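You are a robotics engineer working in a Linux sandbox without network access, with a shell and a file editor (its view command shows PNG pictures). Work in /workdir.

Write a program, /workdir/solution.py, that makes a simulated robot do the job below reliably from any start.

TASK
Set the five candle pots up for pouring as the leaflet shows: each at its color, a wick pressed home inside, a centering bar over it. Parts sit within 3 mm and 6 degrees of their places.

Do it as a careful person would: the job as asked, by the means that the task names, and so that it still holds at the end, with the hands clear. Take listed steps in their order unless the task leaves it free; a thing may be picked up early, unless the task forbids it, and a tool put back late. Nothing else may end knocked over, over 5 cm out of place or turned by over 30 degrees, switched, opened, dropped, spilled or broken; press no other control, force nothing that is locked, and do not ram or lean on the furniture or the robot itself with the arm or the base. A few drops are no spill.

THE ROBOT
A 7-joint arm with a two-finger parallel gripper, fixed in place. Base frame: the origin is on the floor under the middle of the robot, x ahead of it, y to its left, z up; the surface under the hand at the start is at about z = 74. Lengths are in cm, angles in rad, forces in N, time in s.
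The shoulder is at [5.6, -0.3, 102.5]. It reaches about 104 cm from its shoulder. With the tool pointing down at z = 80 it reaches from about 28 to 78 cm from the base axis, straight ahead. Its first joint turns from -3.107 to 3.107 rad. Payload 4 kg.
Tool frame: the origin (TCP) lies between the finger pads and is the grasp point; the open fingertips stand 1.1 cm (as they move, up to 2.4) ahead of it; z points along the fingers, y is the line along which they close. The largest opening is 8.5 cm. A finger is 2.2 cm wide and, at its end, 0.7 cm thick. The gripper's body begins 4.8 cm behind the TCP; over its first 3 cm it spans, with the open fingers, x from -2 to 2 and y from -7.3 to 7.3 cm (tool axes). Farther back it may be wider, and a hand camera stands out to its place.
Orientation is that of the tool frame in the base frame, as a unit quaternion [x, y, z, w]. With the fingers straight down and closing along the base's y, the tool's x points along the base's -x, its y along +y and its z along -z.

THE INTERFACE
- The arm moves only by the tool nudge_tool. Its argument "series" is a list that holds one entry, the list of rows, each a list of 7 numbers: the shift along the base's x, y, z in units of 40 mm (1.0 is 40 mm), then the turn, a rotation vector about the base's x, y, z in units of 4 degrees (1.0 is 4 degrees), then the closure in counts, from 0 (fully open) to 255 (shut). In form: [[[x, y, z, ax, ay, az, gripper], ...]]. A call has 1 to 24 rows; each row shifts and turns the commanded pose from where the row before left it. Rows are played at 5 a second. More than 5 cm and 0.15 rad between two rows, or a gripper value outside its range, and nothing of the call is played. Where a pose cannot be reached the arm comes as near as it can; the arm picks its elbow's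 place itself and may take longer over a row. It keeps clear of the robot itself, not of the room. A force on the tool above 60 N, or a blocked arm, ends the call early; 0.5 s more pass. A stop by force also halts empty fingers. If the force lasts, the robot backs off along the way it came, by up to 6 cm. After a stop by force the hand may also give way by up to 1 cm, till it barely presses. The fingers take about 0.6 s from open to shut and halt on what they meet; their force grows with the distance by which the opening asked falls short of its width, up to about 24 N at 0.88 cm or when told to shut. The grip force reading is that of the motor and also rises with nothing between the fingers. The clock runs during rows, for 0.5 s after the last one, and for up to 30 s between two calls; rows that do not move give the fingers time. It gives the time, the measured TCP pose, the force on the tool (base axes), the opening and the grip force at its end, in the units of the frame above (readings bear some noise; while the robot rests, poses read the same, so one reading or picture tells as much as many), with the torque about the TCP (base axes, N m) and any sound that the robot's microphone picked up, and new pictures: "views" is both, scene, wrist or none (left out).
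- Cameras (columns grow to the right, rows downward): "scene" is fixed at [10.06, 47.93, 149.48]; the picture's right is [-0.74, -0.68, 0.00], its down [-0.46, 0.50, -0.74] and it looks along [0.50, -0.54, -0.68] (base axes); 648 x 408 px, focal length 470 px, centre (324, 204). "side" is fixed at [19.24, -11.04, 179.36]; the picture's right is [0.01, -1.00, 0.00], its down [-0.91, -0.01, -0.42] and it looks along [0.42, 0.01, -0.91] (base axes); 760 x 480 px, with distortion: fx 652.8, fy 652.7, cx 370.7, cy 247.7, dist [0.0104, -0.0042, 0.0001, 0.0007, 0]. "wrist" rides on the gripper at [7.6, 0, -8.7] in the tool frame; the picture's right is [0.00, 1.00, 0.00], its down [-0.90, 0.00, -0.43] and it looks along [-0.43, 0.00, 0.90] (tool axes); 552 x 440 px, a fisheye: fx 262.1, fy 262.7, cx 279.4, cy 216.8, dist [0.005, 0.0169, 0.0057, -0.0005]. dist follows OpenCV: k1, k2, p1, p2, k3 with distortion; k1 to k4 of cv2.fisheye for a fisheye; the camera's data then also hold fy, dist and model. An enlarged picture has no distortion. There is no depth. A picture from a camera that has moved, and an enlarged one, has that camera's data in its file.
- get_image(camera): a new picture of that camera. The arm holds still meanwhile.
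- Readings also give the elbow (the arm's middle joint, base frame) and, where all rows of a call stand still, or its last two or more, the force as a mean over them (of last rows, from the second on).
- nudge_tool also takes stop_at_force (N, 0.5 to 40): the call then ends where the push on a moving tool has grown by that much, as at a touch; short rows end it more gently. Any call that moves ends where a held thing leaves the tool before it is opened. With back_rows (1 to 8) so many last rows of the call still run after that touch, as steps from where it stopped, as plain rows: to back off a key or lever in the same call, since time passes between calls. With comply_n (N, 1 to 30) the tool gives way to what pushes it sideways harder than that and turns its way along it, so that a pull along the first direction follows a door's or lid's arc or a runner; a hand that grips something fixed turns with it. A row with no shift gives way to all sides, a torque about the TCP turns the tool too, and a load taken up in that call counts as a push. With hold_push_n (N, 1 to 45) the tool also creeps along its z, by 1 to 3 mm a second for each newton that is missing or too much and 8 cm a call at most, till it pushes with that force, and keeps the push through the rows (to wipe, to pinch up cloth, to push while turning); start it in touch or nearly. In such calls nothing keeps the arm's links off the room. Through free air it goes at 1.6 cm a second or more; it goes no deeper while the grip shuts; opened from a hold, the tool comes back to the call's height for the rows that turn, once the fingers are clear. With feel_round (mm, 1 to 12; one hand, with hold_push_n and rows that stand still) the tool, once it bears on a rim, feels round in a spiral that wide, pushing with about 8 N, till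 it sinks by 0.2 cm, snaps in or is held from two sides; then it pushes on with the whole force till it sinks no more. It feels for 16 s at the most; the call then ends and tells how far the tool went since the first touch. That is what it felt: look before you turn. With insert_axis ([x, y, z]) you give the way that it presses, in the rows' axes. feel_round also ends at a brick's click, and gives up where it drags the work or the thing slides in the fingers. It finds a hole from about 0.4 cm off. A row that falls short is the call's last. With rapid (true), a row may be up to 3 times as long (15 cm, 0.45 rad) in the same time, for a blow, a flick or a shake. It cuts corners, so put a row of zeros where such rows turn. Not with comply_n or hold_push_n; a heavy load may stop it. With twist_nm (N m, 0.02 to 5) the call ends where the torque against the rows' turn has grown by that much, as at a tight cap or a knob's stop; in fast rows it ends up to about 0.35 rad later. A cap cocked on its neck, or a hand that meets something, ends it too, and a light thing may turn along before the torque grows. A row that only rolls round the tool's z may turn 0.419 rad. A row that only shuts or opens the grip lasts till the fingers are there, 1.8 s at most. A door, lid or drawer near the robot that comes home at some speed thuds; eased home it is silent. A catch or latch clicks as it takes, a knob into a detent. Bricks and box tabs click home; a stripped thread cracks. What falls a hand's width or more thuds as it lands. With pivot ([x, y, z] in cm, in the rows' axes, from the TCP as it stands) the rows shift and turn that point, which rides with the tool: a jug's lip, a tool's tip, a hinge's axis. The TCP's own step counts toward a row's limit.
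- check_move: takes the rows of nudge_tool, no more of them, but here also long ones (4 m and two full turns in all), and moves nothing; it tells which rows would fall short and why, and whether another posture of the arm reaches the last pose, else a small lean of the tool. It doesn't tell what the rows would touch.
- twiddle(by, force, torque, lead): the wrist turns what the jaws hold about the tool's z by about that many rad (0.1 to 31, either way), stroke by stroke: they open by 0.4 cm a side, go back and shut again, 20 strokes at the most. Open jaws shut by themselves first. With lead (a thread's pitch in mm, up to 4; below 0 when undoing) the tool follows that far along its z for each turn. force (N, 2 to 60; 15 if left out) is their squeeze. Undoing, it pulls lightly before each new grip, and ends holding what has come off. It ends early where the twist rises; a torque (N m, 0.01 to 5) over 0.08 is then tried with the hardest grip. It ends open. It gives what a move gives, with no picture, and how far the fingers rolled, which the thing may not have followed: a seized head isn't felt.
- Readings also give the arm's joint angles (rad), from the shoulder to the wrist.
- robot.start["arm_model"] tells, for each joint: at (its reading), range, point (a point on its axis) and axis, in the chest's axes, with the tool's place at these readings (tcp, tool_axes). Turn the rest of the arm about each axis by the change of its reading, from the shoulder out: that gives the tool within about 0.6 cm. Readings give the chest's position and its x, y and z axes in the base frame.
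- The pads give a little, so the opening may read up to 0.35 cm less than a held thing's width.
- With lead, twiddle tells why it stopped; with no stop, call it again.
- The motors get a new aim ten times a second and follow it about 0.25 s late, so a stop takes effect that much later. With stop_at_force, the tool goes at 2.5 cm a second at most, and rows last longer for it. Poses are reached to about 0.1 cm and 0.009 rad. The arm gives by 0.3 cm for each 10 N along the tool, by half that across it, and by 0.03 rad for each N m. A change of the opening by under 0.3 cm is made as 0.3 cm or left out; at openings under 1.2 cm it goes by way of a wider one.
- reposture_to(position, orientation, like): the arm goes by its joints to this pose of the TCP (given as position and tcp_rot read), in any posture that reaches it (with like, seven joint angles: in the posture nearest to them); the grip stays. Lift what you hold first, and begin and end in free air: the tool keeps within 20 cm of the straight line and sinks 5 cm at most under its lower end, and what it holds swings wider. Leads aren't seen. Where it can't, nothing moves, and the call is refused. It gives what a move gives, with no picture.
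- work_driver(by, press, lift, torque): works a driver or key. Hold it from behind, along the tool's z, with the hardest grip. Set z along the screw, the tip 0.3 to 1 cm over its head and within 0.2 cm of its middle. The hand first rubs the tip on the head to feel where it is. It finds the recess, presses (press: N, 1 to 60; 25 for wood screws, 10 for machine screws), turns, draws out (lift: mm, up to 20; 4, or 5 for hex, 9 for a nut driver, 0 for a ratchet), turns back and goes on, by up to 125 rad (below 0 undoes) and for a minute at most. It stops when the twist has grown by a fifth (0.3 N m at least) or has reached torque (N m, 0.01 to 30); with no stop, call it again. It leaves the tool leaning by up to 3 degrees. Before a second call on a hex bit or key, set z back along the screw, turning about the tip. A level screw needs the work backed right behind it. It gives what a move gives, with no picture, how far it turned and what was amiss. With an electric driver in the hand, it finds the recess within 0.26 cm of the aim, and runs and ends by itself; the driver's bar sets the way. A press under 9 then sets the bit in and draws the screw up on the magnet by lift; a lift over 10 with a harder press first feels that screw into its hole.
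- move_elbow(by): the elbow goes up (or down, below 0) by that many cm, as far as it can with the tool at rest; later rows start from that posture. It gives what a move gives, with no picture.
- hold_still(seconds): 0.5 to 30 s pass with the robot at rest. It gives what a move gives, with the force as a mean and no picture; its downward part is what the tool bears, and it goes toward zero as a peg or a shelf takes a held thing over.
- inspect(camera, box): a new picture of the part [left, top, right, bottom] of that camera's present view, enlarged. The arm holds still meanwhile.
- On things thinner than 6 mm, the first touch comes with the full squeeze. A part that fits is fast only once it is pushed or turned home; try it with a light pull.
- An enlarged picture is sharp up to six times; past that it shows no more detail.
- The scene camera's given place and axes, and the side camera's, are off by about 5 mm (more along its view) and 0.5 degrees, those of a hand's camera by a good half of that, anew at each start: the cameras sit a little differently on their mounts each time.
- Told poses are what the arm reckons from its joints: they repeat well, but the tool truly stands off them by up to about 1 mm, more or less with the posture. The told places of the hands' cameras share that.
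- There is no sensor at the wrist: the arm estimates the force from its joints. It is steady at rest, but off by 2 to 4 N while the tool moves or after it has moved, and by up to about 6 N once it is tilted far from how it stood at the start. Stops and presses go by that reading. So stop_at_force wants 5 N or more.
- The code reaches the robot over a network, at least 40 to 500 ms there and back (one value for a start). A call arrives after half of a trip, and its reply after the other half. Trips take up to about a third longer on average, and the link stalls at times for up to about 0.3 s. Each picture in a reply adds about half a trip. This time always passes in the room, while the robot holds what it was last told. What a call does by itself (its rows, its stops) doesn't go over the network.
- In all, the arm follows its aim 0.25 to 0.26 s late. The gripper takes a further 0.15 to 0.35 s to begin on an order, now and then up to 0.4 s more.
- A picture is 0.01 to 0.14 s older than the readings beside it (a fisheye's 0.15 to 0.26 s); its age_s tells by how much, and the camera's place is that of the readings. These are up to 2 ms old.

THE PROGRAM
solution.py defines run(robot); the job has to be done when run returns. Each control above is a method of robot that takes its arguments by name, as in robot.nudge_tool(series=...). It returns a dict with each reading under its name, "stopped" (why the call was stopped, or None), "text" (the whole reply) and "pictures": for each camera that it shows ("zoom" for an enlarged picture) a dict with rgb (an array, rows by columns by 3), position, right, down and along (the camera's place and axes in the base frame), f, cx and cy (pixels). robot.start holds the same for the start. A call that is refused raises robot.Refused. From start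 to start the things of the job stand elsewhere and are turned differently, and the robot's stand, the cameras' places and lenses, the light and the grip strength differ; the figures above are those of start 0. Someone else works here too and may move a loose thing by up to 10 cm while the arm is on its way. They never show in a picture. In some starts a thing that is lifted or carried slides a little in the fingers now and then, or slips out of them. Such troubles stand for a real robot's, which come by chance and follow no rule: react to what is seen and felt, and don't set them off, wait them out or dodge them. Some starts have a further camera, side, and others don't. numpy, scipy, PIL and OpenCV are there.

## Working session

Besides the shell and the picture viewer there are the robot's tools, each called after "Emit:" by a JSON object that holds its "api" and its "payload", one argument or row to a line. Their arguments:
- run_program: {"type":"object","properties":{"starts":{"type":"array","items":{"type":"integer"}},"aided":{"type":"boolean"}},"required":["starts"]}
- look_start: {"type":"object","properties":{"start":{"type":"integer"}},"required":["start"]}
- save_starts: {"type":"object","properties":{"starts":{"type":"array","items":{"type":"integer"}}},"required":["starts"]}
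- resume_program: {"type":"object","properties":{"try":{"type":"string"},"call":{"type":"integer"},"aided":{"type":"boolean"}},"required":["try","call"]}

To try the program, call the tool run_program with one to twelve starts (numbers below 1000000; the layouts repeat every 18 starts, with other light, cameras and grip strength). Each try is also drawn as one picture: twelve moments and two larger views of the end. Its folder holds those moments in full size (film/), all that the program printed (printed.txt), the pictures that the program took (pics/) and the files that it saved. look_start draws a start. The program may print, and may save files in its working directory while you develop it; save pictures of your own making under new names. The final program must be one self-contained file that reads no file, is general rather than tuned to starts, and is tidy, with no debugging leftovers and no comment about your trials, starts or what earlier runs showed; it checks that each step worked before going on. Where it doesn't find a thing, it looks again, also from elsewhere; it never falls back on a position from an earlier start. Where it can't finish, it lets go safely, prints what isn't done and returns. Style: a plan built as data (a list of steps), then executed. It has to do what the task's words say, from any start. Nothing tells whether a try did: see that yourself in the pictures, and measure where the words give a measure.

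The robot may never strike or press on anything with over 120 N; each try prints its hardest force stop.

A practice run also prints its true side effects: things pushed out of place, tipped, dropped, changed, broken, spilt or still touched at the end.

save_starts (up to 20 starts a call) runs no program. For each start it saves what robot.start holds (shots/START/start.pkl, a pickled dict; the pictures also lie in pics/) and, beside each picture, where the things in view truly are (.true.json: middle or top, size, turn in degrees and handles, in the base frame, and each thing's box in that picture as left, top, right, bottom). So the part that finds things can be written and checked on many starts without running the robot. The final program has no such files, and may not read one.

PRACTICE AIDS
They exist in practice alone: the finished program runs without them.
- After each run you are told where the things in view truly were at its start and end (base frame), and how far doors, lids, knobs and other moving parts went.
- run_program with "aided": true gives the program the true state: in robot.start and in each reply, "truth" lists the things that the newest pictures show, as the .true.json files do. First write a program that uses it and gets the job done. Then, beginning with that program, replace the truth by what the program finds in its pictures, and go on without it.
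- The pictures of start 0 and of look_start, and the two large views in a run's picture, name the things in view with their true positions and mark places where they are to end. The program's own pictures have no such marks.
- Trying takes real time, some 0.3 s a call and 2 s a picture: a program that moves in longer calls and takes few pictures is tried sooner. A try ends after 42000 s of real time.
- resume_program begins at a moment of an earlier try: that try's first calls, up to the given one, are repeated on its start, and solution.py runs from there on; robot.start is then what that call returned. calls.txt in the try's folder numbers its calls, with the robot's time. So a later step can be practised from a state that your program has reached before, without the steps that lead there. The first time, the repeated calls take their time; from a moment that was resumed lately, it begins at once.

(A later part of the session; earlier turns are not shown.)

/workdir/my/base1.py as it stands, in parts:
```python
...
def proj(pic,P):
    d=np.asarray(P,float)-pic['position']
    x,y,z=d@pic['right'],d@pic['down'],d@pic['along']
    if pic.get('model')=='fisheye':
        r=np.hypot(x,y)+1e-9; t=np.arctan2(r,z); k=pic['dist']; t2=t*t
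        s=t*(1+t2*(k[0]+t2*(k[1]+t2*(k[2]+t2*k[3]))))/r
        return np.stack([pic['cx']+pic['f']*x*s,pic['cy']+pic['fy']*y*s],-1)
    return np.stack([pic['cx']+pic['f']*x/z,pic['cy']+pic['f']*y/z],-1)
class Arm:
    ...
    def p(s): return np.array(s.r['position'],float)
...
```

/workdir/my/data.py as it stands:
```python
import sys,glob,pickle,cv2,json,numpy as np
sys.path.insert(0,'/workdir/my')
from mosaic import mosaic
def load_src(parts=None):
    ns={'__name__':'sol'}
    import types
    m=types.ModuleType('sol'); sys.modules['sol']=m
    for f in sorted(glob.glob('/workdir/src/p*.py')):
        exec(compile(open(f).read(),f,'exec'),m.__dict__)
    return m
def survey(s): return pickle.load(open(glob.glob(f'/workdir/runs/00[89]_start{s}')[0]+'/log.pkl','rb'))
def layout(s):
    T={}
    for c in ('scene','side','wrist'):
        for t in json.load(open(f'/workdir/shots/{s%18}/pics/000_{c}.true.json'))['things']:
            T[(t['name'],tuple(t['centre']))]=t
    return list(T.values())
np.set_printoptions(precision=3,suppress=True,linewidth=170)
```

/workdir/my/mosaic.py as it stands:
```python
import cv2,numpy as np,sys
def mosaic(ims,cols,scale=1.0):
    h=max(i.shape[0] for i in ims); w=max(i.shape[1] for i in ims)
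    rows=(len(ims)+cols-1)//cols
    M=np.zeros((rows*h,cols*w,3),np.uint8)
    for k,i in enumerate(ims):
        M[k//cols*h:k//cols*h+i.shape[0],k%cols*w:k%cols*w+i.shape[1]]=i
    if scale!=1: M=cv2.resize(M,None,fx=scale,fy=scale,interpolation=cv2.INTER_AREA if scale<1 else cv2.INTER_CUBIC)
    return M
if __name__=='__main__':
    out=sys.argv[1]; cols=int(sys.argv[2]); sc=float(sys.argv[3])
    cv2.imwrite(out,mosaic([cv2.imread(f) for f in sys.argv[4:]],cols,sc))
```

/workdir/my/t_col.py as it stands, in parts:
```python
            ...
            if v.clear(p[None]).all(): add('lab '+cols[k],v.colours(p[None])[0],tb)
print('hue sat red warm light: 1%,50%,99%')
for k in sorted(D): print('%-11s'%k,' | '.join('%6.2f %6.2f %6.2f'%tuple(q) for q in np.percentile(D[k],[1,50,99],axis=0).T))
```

```bash
cd /workdir && cat > src/p1_base.py <<'E'
"""Sets five candle pots up for pouring: pots into the board, wicks into the pots, bars over the wicks.

Everything is found with the wrist camera, whose mount is first calibrated on the board's labels.
Lengths are in cm, angles in rad, forces in N; heights of things are above the table.
"""
from collections import namedtuple
from dataclasses import dataclass
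from functools import cached_property

import cv2
import numpy as np
from scipy import ndimage
from scipy.optimize import least_squares
from scipy.spatial.transform import Rotation

# ---------------------------------------------------------------- the things

TABLE_Z = 74.0
BOARD_TOP, BOARD_HALF_LENGTH, BOARD_FRONT, BOARD_BACK = 2.05, 21.5, -5.1, 3.9
SOCKET_PITCH, SOCKET_FLOOR = 8.4, 0.8
LABEL_AHEAD, LABEL_LENGTH, LABEL_WIDTH = 4.14, 5.2, 1.5
POT_RADIUS, POT_BORE, POT_HEIGHT, POT_FLOOR = 2.8, 2.5, 6.2, 0.5
WICK_LENGTH, WICK_RADIUS, TAB_RADIUS, TAB_TOP = 9.5, 0.16, 1.0, 0.15
STAND_LENGTH, STAND_WIDTH, STAND_TOP, STAND_FLOOR = 26.0, 4.4, 1.6, 0.8
BAR_LENGTH, BAR_WIDTH, BAR_HEIGHT, BAR_LUG, BAR_HOLE = 7.6, 1.8, 1.4, 0.3, 0.32
LEAFLET_WIDTH, LEAFLET_LENGTH, LEAFLET_LEAN, LEAFLET_FOOT = 42.0, 30.0, 0.52, 18.0
COLOURS = {"red", "cream", "teal", "yellow", "blue"}

X, Y, UP = np.eye(3)


# ---------------------------------------------------------------- geometry

def turn(vector):
    return Rotation.from_rotvec(vector).as_matrix()


def rotation_vector(matrix):
    return Rotation.from_matrix(matrix).as_rotvec()


def heading(angle):
    return np.array([np.cos(angle), np.sin(angle), 0.0])


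def bearing(vector):
    return float(np.arctan2(vector[1], vector[0]))


def wrap(angle, period=2 * np.pi):
    return (angle + period / 2) % period - period / 2


def unit(vector):
    return vector / np.maximum(np.linalg.norm(vector, axis=-1, keepdims=True), 1e-9)


def at_height(point, z):
    return np.array([point[0], point[1], z], float)


def apart(a, b):
    """The level distance of two points."""
    return float(np.hypot(a[0] - b[0], a[1] - b[1]))


@dataclass(frozen=True, eq=False)
class Pose:
    """A place and three axes (the matrix's columns)."""
    origin: np.ndarray
    axes: np.ndarray

    def __matmul__(self, other):
        return Pose(self.place(other.origin), self.axes @ other.axes)

    @property
    def inverse(self):
        return Pose(-self.origin @ self.axes, self.axes.T)

    @property
    def yaw(self):
        return bearing(self.axes[:, 1]) - np.pi / 2

    @property
    def lean(self):
        return float(np.arccos(np.clip(self.axes[2, 2], -1, 1)))

    def place(self, local):
        return self.origin + np.asarray(local, float) @ self.axes.T

    def local(self, points):
        return (np.asarray(points, float) - self.origin) @ self.axes

    def moved(self, shift):
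        return Pose(self.origin + shift, self.axes)

    def at_height(self, z):
        return Pose(at_height(self.origin, z), self.axes)


def level(origin, yaw=0.0):
    return Pose(np.asarray(origin, float), turn(UP * yaw))


# ---------------------------------------------------------------- pictures

def lightness(rgb):
    return np.log(rgb.mean(-1) + 12.0)


def redness(rgb):
    return np.log((rgb[..., 0] + 12.0) / (rgb[..., 1] + 12.0))


def warmth(rgb):
    return np.log((rgb[..., 0] + rgb[..., 1] + 24.0) / (2 * rgb[..., 2] + 24.0))


def pixels(lens, local):
    """Where points given in the camera's axes lie in its picture (pixel i spans i to i + 1)."""
    x, y, z = local[..., 0], local[..., 1], local[..., 2]
    if lens.get("model") != "fisheye":
        z = np.maximum(z, 1e-3)
        return np.stack([lens["cx"] + lens["f"] * x / z, lens["cy"] + lens["f"] * y / z], -1)
    radius = np.hypot(x, y) + 1e-9
    angle = np.arctan2(radius, z)
    scale = angle * np.polyval([*lens["dist"][::-1], 1.0], angle ** 2) / radius
    return np.stack([lens["cx"] + lens["f"] * x * scale, lens["cy"] + lens["fy"] * y * scale], -1)


def told_camera(picture):
    u, _, vt = np.linalg.svd(np.stack([picture["right"], picture["down"], picture["along"]], 1))
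    return Pose(np.asarray(picture["position"], float), u @ vt)


Tones = namedtuple("Tones", "red warm light")
Plan = namedtuple("Plan", "red warm light valid points step")


class View:
    """A wrist picture and its camera; `mount` is the camera's shift and turn from its told place."""

    def __init__(self, picture, mount):
        self.picture = picture
        self.rgb = np.asarray(picture["rgb"], np.float32)
        self.told = told_camera(picture)
        self.remount(mount)

    def remount(self, mount):
        self.camera = self.told @ Pose(mount[:3], turn(mount[3:]))
        return self

    @cached_property
    def table(self):
        """The colour of the table in this picture."""
        rgb = self.rgb[::4, ::4]
        hue, saturation, _ = cv2.split(cv2.cvtColor(rgb / 255, cv2.COLOR_RGB2HSV))
        wooden = (hue > 28) & (hue < 50) & (saturation > 0.25) & (saturation < 0.6) & (rgb[..., 0] > 90)
        return np.median(rgb[wooden] if wooden.sum() > 50 else rgb.reshape(-1, 3), axis=0)

    def project(self, points):
        return pixels(self.picture, self.camera.local(points))

    def sample(self, uv):
        uv = (uv - 0.5).astype(np.float32)
        return cv2.remap(self.rgb, uv[..., 0], uv[..., 1], cv2.INTER_LINEAR, borderMode=cv2.BORDER_REPLICATE)

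    def tones(self, points):
        """How much redder, warmer and lighter than the table the picture is at rows of points."""
        rgb = self.sample(self.project(points if np.ndim(points) == 3 else [points])).reshape(np.shape(points))
        return Tones(*(tone(rgb) - tone(self.table) for tone in (redness, warmth, lightness)))

    def colour(self, points):
        """The pot colour that most of the points have, or None."""
        red, warm, light = np.median(self.tones(points), axis=1)
        if warm < -0.55:
            return "teal" if red < warm + 0.2 else "blue"
        if red > 0.26:
            return "red"
        if warm > 0.3:
            return "yellow"
        return "cream" if warm < -0.1 and red < -0.03 and light > -0.75 else None

    def inside(self, uv, margin=2):
        rows, columns = self.rgb.shape[:2]
        u, v = uv[..., 0], uv[..., 1]
        return (u > margin) & (u < columns - margin) & (v > margin) & (v < rows - margin)

    def clear(self, points):
        """Which points are in the picture, not behind the open fingers and not seen at too flat an angle."""
        rays = unit(points - self.camera.origin)
        x, y, z = np.moveaxis(rays @ self.camera.axes, -1, 0)
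        free = (y < 0.13 * z) | ((np.abs(x) < 0.32 * z) & (y < 0.6 * z))
        return self.inside(self.project(points)) & (z > 0.45) & (rays[..., 2] < -0.55) & free

    def plan(self, z, step, margin=3.0):
        """The level plane at z as it would look from above, as far as the picture shows it."""
        coarse = at_height(self.camera.origin, z) + np.mgrid[-60:61.0, -60:61.0, :1].reshape(3, -1).T
        shown = coarse[self.clear(coarse)]
        low, high = shown.min(0) - margin, shown.max(0) + margin
        x, y = np.mgrid[low[0]:high[0]:step, low[1]:high[1]:step]
        points = np.stack([x, y, np.full_like(x, z)], -1)
        return Plan(*self.tones(points), self.clear(points), points, step)


def peaks(score, least, spacing):
    """The row and column of local maxima, best first."""
    tops = np.argwhere((score == ndimage.maximum_filter(score, size=2 * spacing + 1)) & (score > least))
    kept = []
    for index in sorted(map(tuple, tops), key=lambda index: -score[index]):
        if all(apart(index, other) > spacing for other in kept):
            kept.append(index)
    return kept


def ring(image, radius, step, count=24):
    """A plan image as read on a circle round each place: one layer for each point of the circle."""
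    moves = [np.float32([[1, 0, y], [0, 1, x]]) for x, y, _ in circle_points(radius / step, count)]
    return np.stack([cv2.warpAffine(image.astype(np.float32), move, image.shape[::-1], borderMode=cv2.BORDER_REPLICATE,
                                    flags=cv2.INTER_LINEAR | cv2.WARP_INVERSE_MAP) for move in moves])


def circle_points(radius, count=24):
    return radius * np.array([heading(angle) for angle in (np.arange(count) + 0.5) * 2 * np.pi / count])


def box_mean(image, step, yaw, along, across):
    """The mean of a plan image over a turned rectangle, given by two spans, round each place."""
    size = int(np.hypot(max(map(abs, along)), max(map(abs, across))) / step) + 1
    x, y = np.mgrid[-size:size + 1, -size:size + 1] * step
    a, b = x * np.cos(yaw) + y * np.sin(yaw), y * np.cos(yaw) - x * np.sin(yaw)
    kernel = (np.clip(np.minimum(a - along[0], along[1] - a) / step + 0.5, 0, 1)
              * np.clip(np.minimum(b - across[0], across[1] - b) / step + 0.5, 0, 1))
    return cv2.filter2D(image.astype(np.float32), -1, (kernel / kernel.sum()).astype(np.float32),
                        borderType=cv2.BORDER_REPLICATE)


def best_matches(plan, score_at, yaws, least, spacing):
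    """The score and pose of the best matches of a pattern that is tried at several yaws."""
    scores = np.stack([score_at(yaw) for yaw in yaws])
    best, which = scores.max(0), scores.argmax(0)
    return [(float(best[index]), level(plan.points[index], yaws[which[index]]))
            for index in peaks(best, least, int(spacing / plan.step))]


# ---------------------------------------------------------------- fitting outlines to pictures

# An outline is a set of points on a thing's edges, in the thing's own axes, each with the edge's direction,
# the direction out of the shape, and the cue that tells how the picture changes on the way out.
Outline = namedtuple("Outline", "points tangents normals cues")
Edges = namedtuple("Edges", "uv normals scale found")
ANY, LIGHTER, DARKER, WARMER = range(4)


def circle(z, radius, cue, count):
    out = circle_points(1.0, count)
    return Outline(UP * z + radius * out, np.cross(UP, out), out, np.full(count, cue))


def segment(start, end, out, cue, count):
    return Outline(np.linspace(start, end, count), np.tile(unit(np.subtract(end, start)), (count, 1)),
                   np.tile(out, (count, 1)), np.full(count, cue))


def joined(*outlines):
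    return Outline(*(np.concatenate(parts) for parts in zip(*outlines)))


def only(outline, mask):
    return Outline(*(part[mask] for part in outline))


def find_edges(view, outline, pose, reach):
    """For each point of an outline, the strongest fitting edge of the picture within reach across it."""
    uv = view.project(pose.place(outline.points))
    along = unit(view.project(pose.place(outline.points + 0.01 * outline.tangents)) - uv)
    across = along[:, ::-1] * [1, -1]
    outward = ((view.project(pose.place(outline.points + 0.01 * outline.normals)) - uv) * across).sum(1)
    across *= np.where(outward < 0, -1.0, 1.0)[:, None]
    scale = view.picture["f"] / np.linalg.norm(pose.place(outline.points) - view.camera.origin, axis=1)
    span = max(2.0, np.median(scale) * reach)
    offsets = np.arange(-span - 4, span + 4.01, 0.5)
    line = uv[:, None] + across[:, None] * offsets[None, :, None]
    profile = np.mean([view.sample(line + along[:, None] * k) for k in (-2, -1, 0, 1, 2)], axis=0)

    def slope(values):
        return 2 * ndimage.gaussian_filter1d(values, 2.2, axis=1, order=1)

    light = slope(np.sqrt(profile.mean(-1))) / 6
    change = np.linalg.norm(slope(np.sqrt(profile)), axis=-1) / 10 + np.abs(slope(redness(profile)))
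    each = np.arange(len(uv))
    response = np.stack([change, light, -light, slope(warmth(profile))])[outline.cues, each]
    weighted = response * (np.abs(offsets) <= span) * (1 - 0.4 * (offsets / span) ** 2)
    best = np.clip(weighted.argmax(1), 1, len(offsets) - 2)
    before, top, after = (response[each, best + k] for k in (-1, 0, 1))
    offset = offsets[best] + 0.25 * np.clip((after - before) / (2 * top - before - after + 1e-9), -2, 2)
    found = view.inside(uv, 5) & (top > 0.012) & (top >= 0.98 * np.maximum(before, after))
    return Edges(uv + across * offset[:, None], across, scale, found)


def misfit(view, outline, pose, edges):
    """How far each point of an outline lies from its edge, in cm."""
    return ((view.project(pose.place(outline.points)) - edges.uv) * edges.normals).sum(1) / edges.scale


def softened(residuals):
    """Residuals whose squares grow only slowly beyond 1, so that stray edges count little."""
    return np.sign(residuals) * np.sqrt(np.log1p(residuals ** 2))


def fit_pose(view, outline, guess, spread, reaches, frame=np.eye(3)):
    """The pose at which an outline fits a picture, and the share of its points that edges bear out.

    `spread` tells how far the pose may lie from the guess: three shifts and three turns, in the axes `frame`.
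    """
    spread = np.asarray(spread, float)
    free = np.eye(6)[spread > 0] * spread

    def posed(numbers):
        change = numbers @ free
        return Pose(guess.origin + frame @ change[:3], turn(frame @ change[3:]) @ guess.axes)

    def residuals(numbers):
        return np.concatenate([softened(misfit(view, outline, posed(numbers), edges)[edges.found] / noise), numbers])

    best = np.zeros(len(free))
    for reach in reaches:
        edges = find_edges(view, outline, posed(best), reach)
        noise = max(reach / 5, 0.5 / np.median(edges.scale))
        best = least_squares(residuals, best, max_nfev=25).x
    close = np.abs(misfit(view, outline, posed(best), edges)) < np.maximum(0.04, 1.0 / edges.scale)
    return posed(best), float(np.mean(edges.found & close))
E
cat > src/p2_find.py <<'E'


# ---------------------------------------------------------------- the board, the wick stand and the leaflet

# The board's pose is the middle of its middle socket at the height of its top, with x pointing to its back.

def label_middle(index):
    return np.array([-LABEL_AHEAD, (index - 2) * SOCKET_PITCH, 0.0])


def label_edges(middle, side):
    long, short = middle + side * X * LABEL_WIDTH / 2, middle + side * Y * LABEL_LENGTH / 2
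    return joined(segment(long - 2.2 * Y, long + 2.2 * Y, side * X, ANY, 8),
                  segment(short - 0.45 * X, short + 0.45 * X, side * Y, ANY, 5))


LABELS = joined(*(label_edges(label_middle(index), side) for index in range(5) for side in (-1, 1)))
ON_TABLE = (1.0, 1.0, 0, 0, 0, 0.1)


def find_board(view):
    """The board, a dark strip with five differently coloured labels, and these colours; or None."""
    plan = view.plan(TABLE_Z + BOARD_TOP, 0.3)
    dark = np.where(plan.valid, plan.light < -0.4, 0.5)
    half = BOARD_HALF_LENGTH

    def score_at(yaw):
        return (1.5 * box_mean(dark, plan.step, yaw, (BOARD_FRONT, BOARD_BACK), (-half, half))
                - box_mean(dark, plan.step, yaw, (BOARD_FRONT - 1.5, BOARD_BACK + 1.5), (-half - 2, half + 2)))

    for _, guess in best_matches(plan, score_at, np.arange(-np.pi / 2, np.pi / 2, 0.04), 0.3, 2.5)[:3]:
        board, borne = fit_pose(view, LABELS, guess, ON_TABLE, (0.7, 0.5, 0.25))
        colours = [view.colour(board.place(label_middle(index) + np.linspace(-2 * Y, 2 * Y, 7))) for index in range(5)]
        if borne > 0.5 and set(colours) == COLOURS:
            return board, colours
    return None


def calibrate(views, board):
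    """The board's pose and the camera's mount that explain the labels in all views, and the misfit left."""
    spread = np.array([1, 1, 0.05, 0.4, 0.4, 0.4, 0.01, 0.01, 0.01])

    def posed(numbers):
        return level(board.origin + [numbers[0], numbers[1], 0], board.yaw + numbers[2])

    def misfits(numbers):
        return np.concatenate([misfit(view.remount(numbers[3:]), LABELS, posed(numbers), edges)[edges.found]
                               for view, edges in zip(views, found)])

    best = np.zeros(9)
    for reach in (0.7, 0.4, 0.2, 0.12):
        found = [find_edges(view.remount(best[3:]), LABELS, posed(best), reach) for view in views]
        best = least_squares(lambda numbers: np.append(softened(misfits(numbers) * 4 / reach), numbers / spread),
                             best, x_scale=spread, max_nfev=20).x
    return posed(best), best[3:], float(np.median(np.abs(misfits(best))))


def find_leaflet(view):
    """The score and pose (the middle of the lower edge, x to the back) of the leaflet, in a list."""
    plan = view.plan(TABLE_Z, 0.4)
    white = (plan.warm < -0.25) & (plan.light > -0.3)
    paper = plan.valid * (white * 1.0 - ((np.abs(plan.warm) < 0.2) & (plan.light > -0.6)))
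    half = LEAFLET_WIDTH / 2

    def score_at(yaw):
        return (box_mean(paper, plan.step, yaw, (0, 2.5), (-half, half))
                - box_mean(paper, plan.step, yaw, (-2, 2.5), (-half - 4, half + 4)))

    return best_matches(plan, score_at, np.arange(-0.8, 0.8, 0.04), 0.75, 50)[:1]


def beech(plan):
    """Where a plan shows bare wood, and how much redder than the table it is there, as the stand and bars are."""
    wooden = plan.valid & (np.abs(plan.warm - 0.08) < 0.25) & (plan.light > -0.65) & (np.abs(plan.red) < 0.25)
    return wooden, np.where(wooden, np.clip(plan.red, -0.06, 0.14), 0.02)


def find_stand(view):
    """The score and pose (the middle of the top, x along it) of the wick stand, in a list."""
    plan = view.plan(TABLE_Z + STAND_TOP, 0.3)
    wooden, red = beech(plan)
    long, wide = STAND_LENGTH / 2, STAND_WIDTH / 2

    def score_at(yaw):
        def mean(along, across):
            return box_mean(red, plan.step, yaw, along, across)

        return (np.minimum(mean((-long, long), (1.0, wide)) - mean((-long, long), (wide + 0.3, wide + 1.8)),
                           mean((-long, long), (-wide, -1.0)) - mean((-long, long), (-wide - 1.8, -wide - 0.3)))
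                + 0.3 * np.minimum(mean((long - 1.5, long), (-wide, wide)) - mean((long, long + 2), (-wide, wide)),
                                   mean((-long, 1.5 - long), (-wide, wide)) - mean((-long - 2, -long), (-wide, wide))))

    return best_matches(plan, score_at, np.arange(0, np.pi, 0.05), 0.03, 50)[:1]


# ---------------------------------------------------------------- pots

# A pot's pose is the middle of its rim, with z pointing out of it.
POT_MOUTH = circle(0.0, POT_BORE, LIGHTER, 48)
POT_RIM = joined(POT_MOUTH, circle(0.0, POT_RADIUS, ANY, 48))


def find_pots(view, rim_z):
    """The score, pose and colour of each upright pot with its rim at that height."""
    plan = view.plan(rim_z, 0.2)
    light = cv2.GaussianBlur(plan.light, (0, 0), 0.5)
    rise = ring(light, 2.68, plan.step) - ring(light, 2.2, plan.step)
    score = np.mean(rise / (np.abs(rise) + 0.1), axis=0) * plan.valid
    pots = []
    for index in peaks(score, 0.4, 15):
        pose, borne = fit_pose(view, POT_MOUTH, level(plan.points[index]), (0.5, 0.5, 0, 0, 0, 0), (0.5, 0.25))
        colour = view.colour(pose.place(circle_points(2.0)))
        if colour and borne > 0.5 and view.clear(pose.place(circle_points(POT_RADIUS))).all():
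            pots.append((score[index] * borne, pose, colour))
    return pots


# ---------------------------------------------------------------- wicks

# A wick's pose is the middle of its tab's top, with z pointing along the wick.
TAB = circle(0.0, TAB_RADIUS, WARMER, 48)


def find_tabs(view):
    """The score and pose of each wick in the stand, by its grey tab with wood round it."""
    plan = view.plan(TABLE_Z + STAND_FLOOR + TAB_TOP, 0.15)
    grey = np.clip(-plan.warm / 0.35, 0, 1) * plan.valid
    score = ring(grey, 0.65, plan.step, 12).mean(0) * ring(beech(plan)[0], 1.7, plan.step, 12).mean(0)
    score = cv2.GaussianBlur(score, (0, 0), 1.5)
    return [(score[index], level(plan.points[index])) for index in peaks(score, 0.5, 15)]


# ---------------------------------------------------------------- bars

# A bar's pose is the middle of its top, with x pointing along it.
BAR_MOUTH = circle(0.0, BAR_HOLE, LIGHTER, 24)


def bar_outline(view, pose):
    """The hole, the edges of the top, and the lower edges of the faces that the camera sees."""
    eye = pose.local(view.camera.origin)
    parts = [BAR_MOUTH]
    for out, half, along, count in [(side * X, BAR_LENGTH / 2, 0.7 * Y, 8) for side in (-1, 1)] + [
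            (side * Y, BAR_WIDTH / 2, 3.5 * X, 16) for side in (-1, 1)]:
        for drop in (0.0, BAR_HEIGHT - BAR_LUG)[:2 if eye @ out - half > 0.15 * eye[2] else 1]:
            middle = half * out - drop * UP
            parts.append(segment(middle - along, middle + along, out, ANY, count))
    return joined(*parts)


def find_bars(view):
    """The score and pose of each bar that lies on the table with its hole showing."""
    plan = view.plan(TABLE_Z + BAR_HEIGHT, 0.2)
    wooden, red = beech(plan)
    hole = ring(plan.light, 0.62, plan.step, 8).min(0) - cv2.GaussianBlur(plan.light, (0, 0), 0.7)
    bars = []
    for index in peaks(hole * plan.valid, 0.1, 5):
        scores = {yaw: bar_contrast(wooden, red, index, yaw, plan.step) for yaw in np.arange(0, np.pi, 0.04)}
        yaw = max(scores, key=scores.get)
        if scores[yaw] > 0.02:
            guess = level(plan.points[index], yaw)
            pose, borne = fit_pose(view, bar_outline(view, guess), guess, ON_TABLE, (0.3, 0.15))
            bars.append((scores[yaw] * borne, pose, hole[index], scores[yaw], borne))
    return bars


def bar_contrast(wooden, red, index, yaw, step):
    """How much redder than what lies round it a bar-shaped patch of bare wood is."""
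    def mean(image, along, across):
        grid = np.mgrid[along[0]:along[1]:12j, across[0]:across[1]:5j].reshape(2, -1)
        at = np.array(index)[:, None] + turn(UP * yaw)[:2, :2] @ grid / step
        return ndimage.map_coordinates(image, at, float, order=1, mode="nearest").mean()

    halves = [((-3.6, -0.6), (-0.7, 0.7)), ((0.6, 3.6), (-0.7, 0.7))]
    if min(mean(wooden, *half) for half in halves) < 0.85:
        return 0.0
    return (min(mean(red, *half) for half in halves)
            - 0.6 * max(mean(red, (-3.6, 3.6), span) for span in ((-2.6, -1.5), (1.5, 2.6)))
            - 0.4 * max(mean(red, span, (-0.7, 0.7)) for span in ((-5.5, -4.4), (4.4, 5.5))))
E
cat > my/t_parts.py <<'E'
import sys,time; sys.path.insert(0,'my')
from data import *
m=load_src()
what=sys.argv[1]
for s in range(18,36):
    L=survey(s); V=[m.View(e['pic'],np.zeros(6)) for e in L]; T=layout(s)
    t0=time.time()
    ok=lambda d,t: m.apart(d[2].origin,t['centre'])<1.5
    if what=='fix':
        b=m.find_board(V[0]); print(s,b[0].origin,''.join(c[0] for c in b[1]),[(k,round(sc,2),p.origin[:2].round().tolist(),round(p.yaw,2)) for k,v in enumerate(V) for sc,p in m.find_leaflet(v)]); continue
    if what=='pot':
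        tr=[t for t in T if 'pot' in t['name']]
        D=[(k,*r) for k,v in enumerate(V) for r in m.find_pots(v,80.2)]
        ok=lambda d,t: m.apart(d[2].origin,t['centre'])<1.5 and d[3] in t['name']
    if what in('bar','stand'):
        tr=[t for t in T if what in t['name']]
        D=[(k,*r) for k,v in enumerate(V) for r in (m.find_bars if what=='bar' else m.find_stand)(v)]
        ok=lambda d,t: m.apart(d[2].origin,t['centre'])<1.5 and abs(m.wrap(d[2].yaw-np.radians(t['yaw']),np.pi))<0.15
    if what=='tab':
        tr=[t for t in T if 'tabbed' in t['name']]
        D=[(k,*r) for k,v in enumerate(V) for r in m.find_tabs(v)]
    out=f'{s} {time.time()-t0:.0f}s '
    for t in tr:
        g=[d for d in D if ok(d,t)]
        out+=' | '+t['name'][:3]+(' %d %.3f e%.1f'%(len(g),max(d[1] for d in g),m.apart(max(g,key=lambda d:d[1])[2].origin,t['centre'])) if g else ' MISS '+str(t['centre']))
    fp=[d for d in D if not any(ok(d,t) for t in tr)]
    print(out,' FP',len(fp),[(d[0],round(float(d[1]),3),*d[2].origin[:2].astype(int).tolist(),*[x if isinstance(x,str) else round(float(x),2) for x in d[3:]]) for d in sorted(fp,key=lambda d:-d[1])[:2]])
E
(python my/t_parts.py pot; python my/t_parts.py bar) > my/o1.txt 2>&1 & (python my/t_parts.py stand; python my/t_parts.py fix) > my/o2.txt 2>&1; wait; cat my/o1.txt my/o2.txt
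```

```text
18 1s  | red 2 0.889 e0.8 | cre 2 0.446 e0.8 | tea 2 0.895 e0.6 | yel 2 0.579 e0.6 | blu 3 0.756 e0.5  FP 6 [(3, 0.684, 61, -7, 'cream'), (3, 0.682, 61, 7, 'cream')]
19 1s  | red 2 0.869 e0.5 | cre 2 0.558 e0.3 | tea 3 0.889 e0.4 | yel 4 0.831 e0.4 | blu 2 0.907 e0.6  FP 2 [(3, 0.385, 61, 6, 'cream'), (2, 0.291, 85, 13, 'cream')]
20 1s  | red 2 0.863 e0.5 | cre 3 0.810 e0.3 | tea 2 0.885 e0.2 | yel 3 0.822 e0.1 | blu 3 0.867 e0.3  FP 2 [(3, 0.368, 61, 7, 'cream'), (4, 0.264, 103, -16, 'cream')]
21 1s  | red 3 0.835 e0.4 | cre 2 0.446 e0.2 | tea 1 0.772 e0.3 | yel 3 0.664 e0.6 | blu 1 0.565 e0.1  FP 1 [(3, 0.366, 61, 3, 'cream')]
22 1s  | red 2 0.884 e0.3 | cre 3 0.642 e0.4 | tea 2 0.867 e0.3 | yel 2 0.850 e0.2 | blu 2 0.847 e0.4  FP 4 [(3, 0.367, 60, 4, 'cream'), (3, 0.339, 61, -2, 'cream')]
23 1s  | red 2 0.850 e0.4 | cre MISS [70.1, 28.7, 77.1] | tea 1 0.797 e0.3 | yel 2 0.550 e0.3 | blu 2 0.857 e0.2  FP 3 [(3, 0.355, 61, -2, 'cream'), (0, 0.338, 65, 32, 'cream')]
24 1s  | red 2 0.884 e0.8 | cre 1 0.448 e0.2 | tea 2 0.645 e0.4 | yel 2 0.794 e0.2 | blu 2 0.844 e0.4  FP 2 [(3, 0.615, 61, 7, 'cream'), (3, 0.609, 61, 0, 'cream')]
25 1s  | red 2 0.871 e0.2 | cre 2 0.476 e0.3 | tea 2 0.908 e0.4 | yel 3 0.497 e0.3 | blu 2 0.541 e0.1  FP 2 [(3, 0.351, 61, 6, 'cream'), (2, 0.247, 86, 7, 'cream')]
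26 1s  | red 2 0.774 e0.5 | cre MISS [74.7, 21.9, 77.1] | tea 1 0.557 e0.4 | yel 1 0.431 e1.0 | blu 1 0.598 e0.6  FP 4 [(3, 0.68, 61, -2, 'cream'), (3, 0.648, 61, 4, 'cream')]
27 1s  | red 2 0.875 e0.2 | cre 2 0.506 e0.5 | tea 3 0.784 e0.3 | yel 3 0.798 e0.2 | blu 2 0.866 e0.3  FP 5 [(0, 0.533, 59, 6, 'cream'), (3, 0.352, 61, 6, 'cream')]
28 1s  | red 2 0.908 e0.4 | cre 4 0.838 e0.3 | tea 2 0.903 e0.1 | yel 3 0.800 e0.4 | blu 2 0.905 e0.3  FP 0 []
29 1s  | red 2 0.845 e0.4 | cre 1 0.409 e0.6 | tea 1 0.833 e0.5 | yel 3 0.440 e0.4 | blu 2 0.854 e0.6  FP 4 [(3, 0.5, 60, 7, 'cream'), (0, 0.475, 59, 7, 'cream')]
30 1s  | red 2 0.796 e0.2 | cre MISS [69.7, 16.9, 77.1] | tea MISS [36.8, 14.0, 77.1] | yel 1 0.438 e0.4 | blu 2 0.746 e0.3  FP 1 [(3, 0.528, 61, 3, 'cream')]
31 1s  | red 2 0.907 e0.5 | cre 2 0.821 e0.3 | tea 3 0.835 e0.3 | yel 4 0.861 e0.3 | blu 3 0.882 e0.4  FP 3 [(3, 0.381, 74, 32, 'red'), (3, 0.316, 61, 1, 'cream')]
32 1s  | red 2 0.865 e0.4 | cre 3 0.762 e0.6 | tea 3 0.738 e0.6 | yel 3 0.849 e0.7 | blu 1 0.763 e0.3  FP 0 []
33 1s  | red 2 0.878 e0.4 | cre 2 0.836 e0.3 | tea 2 0.908 e0.2 | yel 4 0.835 e0.2 | blu 3 0.862 e0.3  FP 3 [(3, 0.343, 61, 8, 'cream'), (3, 0.315, 61, 0, 'cream')]
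34 1s  | red 2 0.878 e0.5 | cre 2 0.792 e0.4 | tea 2 0.805 e0.5 | yel 3 0.828 e1.1 | blu 3 0.896 e0.9  FP 2 [(3, 0.382, 61, 8, 'cream'), (0, 0.377, 54, 30, 'cream')]
35 1s  | red 2 0.867 e0.6 | cre 1 0.426 e0.6 | tea 3 0.791 e0.5 | yel 3 0.595 e0.7 | blu 1 0.778 e0.5  FP 3 [(3, 0.608, 61, -2, 'cream'), (3, 0.596, 61, 4, 'cream')]
18 1s  | cen 3 0.044 e0.3 | cen 3 0.043 e0.7 | cen 4 0.038 e0.3 | cen 2 0.053 e0.4 | cen 2 0.035 e0.3  FP 0 []
19 2s  | cen 1 0.034 e0.2 | cen 2 0.045 e0.3 | cen 4 0.041 e0.2 | cen 3 0.046 e0.2 | cen 2 0.040 e0.2  FP 4 [(0, 0.036, 63, -20, 0.64, 0.06, 0.66), (0, 0.023, 61, -30, 0.64, 0.05, 0.5)]
20 1s  | cen 2 0.039 e0.3 | cen 3 0.044 e0.1 | cen 2 0.040 e0.0 | cen 3 0.051 e0.2 | cen 3 0.058 e0.3  FP 1 [(0, 0.025, 77, -33, 0.31, 0.04, 0.62)]
21 1s  | cen 1 0.045 e0.4 | cen 2 0.039 e0.3 | cen 3 0.040 e0.6 | cen 2 0.051 e0.4 | cen 1 0.051 e0.4  FP 0 []
22 1s  | cen 3 0.045 e0.3 | cen 2 0.038 e0.4 | cen 2 0.028 e0.3 | cen 3 0.053 e0.4 | cen 2 0.041 e0.2  FP 1 [(0, 0.032, 61, -31, 0.51, 0.05, 0.69)]
23 1s  | cen 3 0.041 e0.3 | cen 4 0.056 e0.4 | cen 1 0.030 e0.2 | cen 2 0.053 e0.2 | cen 1 0.049 e0.2  FP 1 [(0, 0.017, 67, -49, 0.14, 0.04, 0.47)]
24 1s  | cen 2 0.037 e0.3 | cen 3 0.046 e0.4 | cen 3 0.039 e0.4 | cen 3 0.047 e0.3 | cen 2 0.048 e0.3  FP 0 []
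25 1s  | cen 2 0.039 e0.3 | cen 3 0.043 e0.5 | cen 3 0.039 e0.5 | cen 3 0.046 e0.4 | cen 3 0.052 e0.4  FP 1 [(1, 0.008, 69, 3, 0.19, 0.02, 0.35)]
26 2s  | cen 3 0.042 e0.6 | cen 4 0.048 e0.9 | cen 3 0.037 e0.7 | cen 3 0.047 e0.2 | cen 2 0.038 e0.2  FP 1 [(4, 0.01, 70, -19, 0.24, 0.02, 0.51)]
27 1s  | cen 3 0.041 e0.2 | cen 3 0.047 e0.1 | cen 4 0.040 e0.1 | cen 3 0.052 e0.1 | cen 2 0.049 e0.2  FP 0 []
28 1s  | cen 3 0.046 e0.5 | cen 3 0.041 e0.5 | cen 1 0.037 e0.3 | cen 2 0.050 e0.7 | cen 1 0.049 e0.8  FP 3 [(0, 0.029, 49, -49, 0.17, 0.04, 0.67), (0, 0.011, 72, -42, 0.35, 0.02, 0.53)]
29 1s  | cen 3 0.036 e0.7 | cen 3 0.039 e0.8 | cen 1 0.029 e0.7 | cen 2 0.047 e0.7 | cen 1 0.044 e0.6  FP 1 [(0, 0.015, 66, -46, 0.12, 0.03, 0.54)]
30 1s  | cen 3 0.033 e0.2 | cen 2 0.042 e0.1 | cen 2 0.036 e0.1 | cen 3 0.036 e0.1 | cen 1 0.053 e0.1  FP 0 []
31 1s  | cen 3 0.040 e0.1 | cen 4 0.038 e0.2 | cen 2 0.036 e0.3 | cen 3 0.052 e0.1 | cen 2 0.055 e0.3  FP 1 [(3, 0.008, 80, -20, 0.14, 0.02, 0.38)]
32 1s  | cen 2 0.060 e0.6 | cen 3 0.037 e0.9 | cen 3 0.034 e0.6 | cen 3 0.054 e0.9 | cen 3 0.057 e0.3  FP 0 []
33 2s  | cen 3 0.039 e0.4 | cen 2 0.040 e0.1 | cen 2 0.030 e0.3 | cen 3 0.053 e0.2 | cen 1 0.057 e0.2  FP 1 [(4, 0.008, 46, -22, 0.11, 0.03, 0.26)]
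34 1s  | cen 3 0.043 e0.6 | cen 3 0.047 e0.7 | cen 3 0.029 e0.7 | cen 2 0.059 e0.5 | cen 1 0.044 e0.6  FP 0 []
35 1s  | cen 3 0.041 e0.4 | cen 3 0.044 e0.5 | cen 3 0.036 e0.7 | cen 3 0.045 e0.5 | cen 2 0.052 e0.7  FP 5 [(0, 0.028, 69, -30, 0.48, 0.05, 0.61), (1, 0.01, 71, -3, 0.25, 0.02, 0.41)]
18 12s   FP 4 [(0, 0.052, 70, -9), (3, 0.047, 71, -9)]
19 12s   FP 4 [(3, 0.055, 73, 0), (1, 0.053, 73, 0)]
20 13s  | wic 4 0.048 e0.6  FP 0 []
21 13s   FP 3 [(3, 0.054, 72, -13), (0, 0.049, 72, -13)]
22 13s  | wic 4 0.054 e0.2  FP 1 [(2, 0.032, 45, 68)]
23 13s   FP 5 [(0, 0.045, 68, -3), (3, 0.043, 69, 0)]
24 12s  | wic 4 0.055 e0.6  FP 0 []
25 12s   FP 4 [(0, 0.054, 70, -1), (3, 0.054, 71, -1)]
26 13s   FP 4 [(0, 0.047, 68, -5), (5, 0.046, 67, -6)]
27 13s   FP 5 [(0, 0.05, 68, 2), (5, 0.05, 68, 2)]
28 14s   FP 3 [(0, 0.048, 70, -15), (5, 0.048, 70, -14)]
29 13s   FP 4 [(3, 0.059, 74, -11), (5, 0.053, 73, -11)]
30 13s  | wic 3 0.054 e0.3  FP 0 []
31 14s  | wic 3 0.056 e0.6  FP 1 [(0, 0.036, 11, -15)]
32 13s  | wic 4 0.053 e0.5  FP 0 []
33 13s  | wic 3 0.052 e0.1  FP 0 []
34 13s  | wic 4 0.055 e0.6  FP 1 [(2, 0.032, 47, 64)]
35 12s  | wic 4 0.054 e0.2  FP 0 []
18 [59.16  -8.145 76.05 ] bytcr [(1, 0.77, [81.0, -4.0], 0.2), (3, 0.95, [81.0, -6.0], 0.2), (5, 0.8, [80.0, -4.0], 0.2)]
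19 [59.635  6.72  76.05 ] bytcr [(2, 0.88, [82.0, 17.0], 0.0), (3, 0.93, [82.0, 17.0], 0.0)]
20 [59.749 -8.298 76.05 ] bytcr [(1, 0.77, [81.0, -2.0], 0.08), (3, 0.92, [80.0, -3.0], 0.12), (5, 0.79, [80.0, 1.0], 0.08)]
21 [ 59.961 -13.244  76.05 ] bytcr [(3, 0.95, [84.0, -11.0], 0.08), (4, 0.83, [84.0, -13.0], 0.08)]
22 [59.34 -2.98 76.05] bytcr [(1, 0.76, [84.0, 3.0], -0.12), (3, 0.94, [84.0, 5.0], -0.12), (5, 0.75, [84.0, 5.0], -0.12)]
23 [59.905 -2.924 76.05 ] bytcr [(1, 0.84, [79.0, 1.0], -0.04), (3, 0.9, [78.0, 1.0], 0.0), (5, 0.87, [78.0, 2.0], 0.0)]
24 [60.002 -8.2   76.05 ] bytcr [(3, 0.92, [82.0, -10.0], 0.16)]
25 [59.325  7.215 76.05 ] bytcr [(1, 0.76, [83.0, 5.0], 0.0), (3, 0.93, [83.0, 7.0], 0.0)]
26 [59.442 -2.831 76.05 ] bytcr [(1, 0.75, [83.0, -6.0], -0.08), (3, 0.97, [83.0, -6.0], -0.08), (4, 0.78, [82.0, -9.0], -0.08), (5, 0.8, [82.0, -5.0], -0.08)]
27 [59.782  6.775 76.05 ] bytcr [(1, 0.86, [79.0, -3.0], -0.08), (3, 0.92, [79.0, -4.0], -0.08), (5, 0.88, [79.0, -3.0], -0.08)]
Traceback (most recent call last):
  File "/workdir/my/t_parts.py", line 10, in <module>
    b=m.find_board(V[0]); print(s,b[0].origin,''.join(c[0] for c in b[1]),[(k,round(sc,2),p.origin[:2].round().tolist(),round(p.yaw,2)) for k,v in enumerate(V) for sc,p in m.find_leaflet(v)]); continue
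                                  ~^^^
TypeError: 'NoneType' object is not subscriptable
```

```bash
cd /workdir && cat > my/t_x.py <<'E'
import sys,time; sys.path.insert(0,'my')
from data import *
m=load_src()
ims=[]
for s,name in [(23,'cream'),(26,'cream'),(30,'cream'),(30,'teal'),(26,'yellow'),(29,'yellow'),(35,'cream'),(21,'blue')]:
    t=[t for t in layout(s) if name in t['name']][0]; n=0
    for e in survey(s)[:4]:
        v=m.View(e['pic'],np.zeros(6)); p=m.at_height(t['centre'],80.2)
        x,y=np.mgrid[6:-6:-0.06,6:-6:-0.06]; P=p+np.stack([x,y,0*x],-1)
        im=v.sample(v.project(P))*np.where(v.clear(P),1,0.5)[...,None]; ims.append(im[...,::-1].astype(np.uint8))
cv2.imwrite('my/a.png',mosaic(ims,8))
v=m.View(survey(28)[0]['pic'],np.zeros(6))
plan=v.plan(76.05,0.3); dark=np.where(plan.valid, plan.light < -0.4, 0.5); half=21.5
f=lambda yaw:(1.5*m.box_mean(dark,.3,yaw,(-5.1,3.9),(-half,half))-m.box_mean(dark,.3,yaw,(-6.6,5.4),(-half-2,half+2)))
for sc,g in m.best_matches(plan,f,np.arange(-np.pi/2,np.pi/2,.04),0.3,2.5)[:3]:
    b,bo=m.fit_pose(v,m.LABELS,g,m.ON_TABLE,(0.7,.5,.25)); print(sc,g.origin,g.yaw,b.origin,b.yaw,bo,[v.colour(b.place(m.label_middle(i)+np.linspace(-2*m.Y,2*m.Y,7))) for i in range(5)])
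E
python my/t_x.py
```

```text
0.6851943731307983 [ 60.15 -13.14  76.05] -0.010796326794895172 [ 59.917 -13.263  76.05 ] 0.00020129848727656885 0.14615384615384616 ['blue', 'yellow', 'teal', 'cream', 'red']
0.5498217940330505 [19.35 -4.14 76.05] -0.010796326794895172 [18.895 -3.846 76.05 ] -0.0042951297434259406 0.2923076923076923 [None, None, None, None, 'cream']
0.545508623123169 [59.85 -0.84 76.05] 0.029203673205104863 [59.516 -1.187 76.05 ] -0.00788678309023294 0.2923076923076923 [None, None, None, None, 'teal']
```

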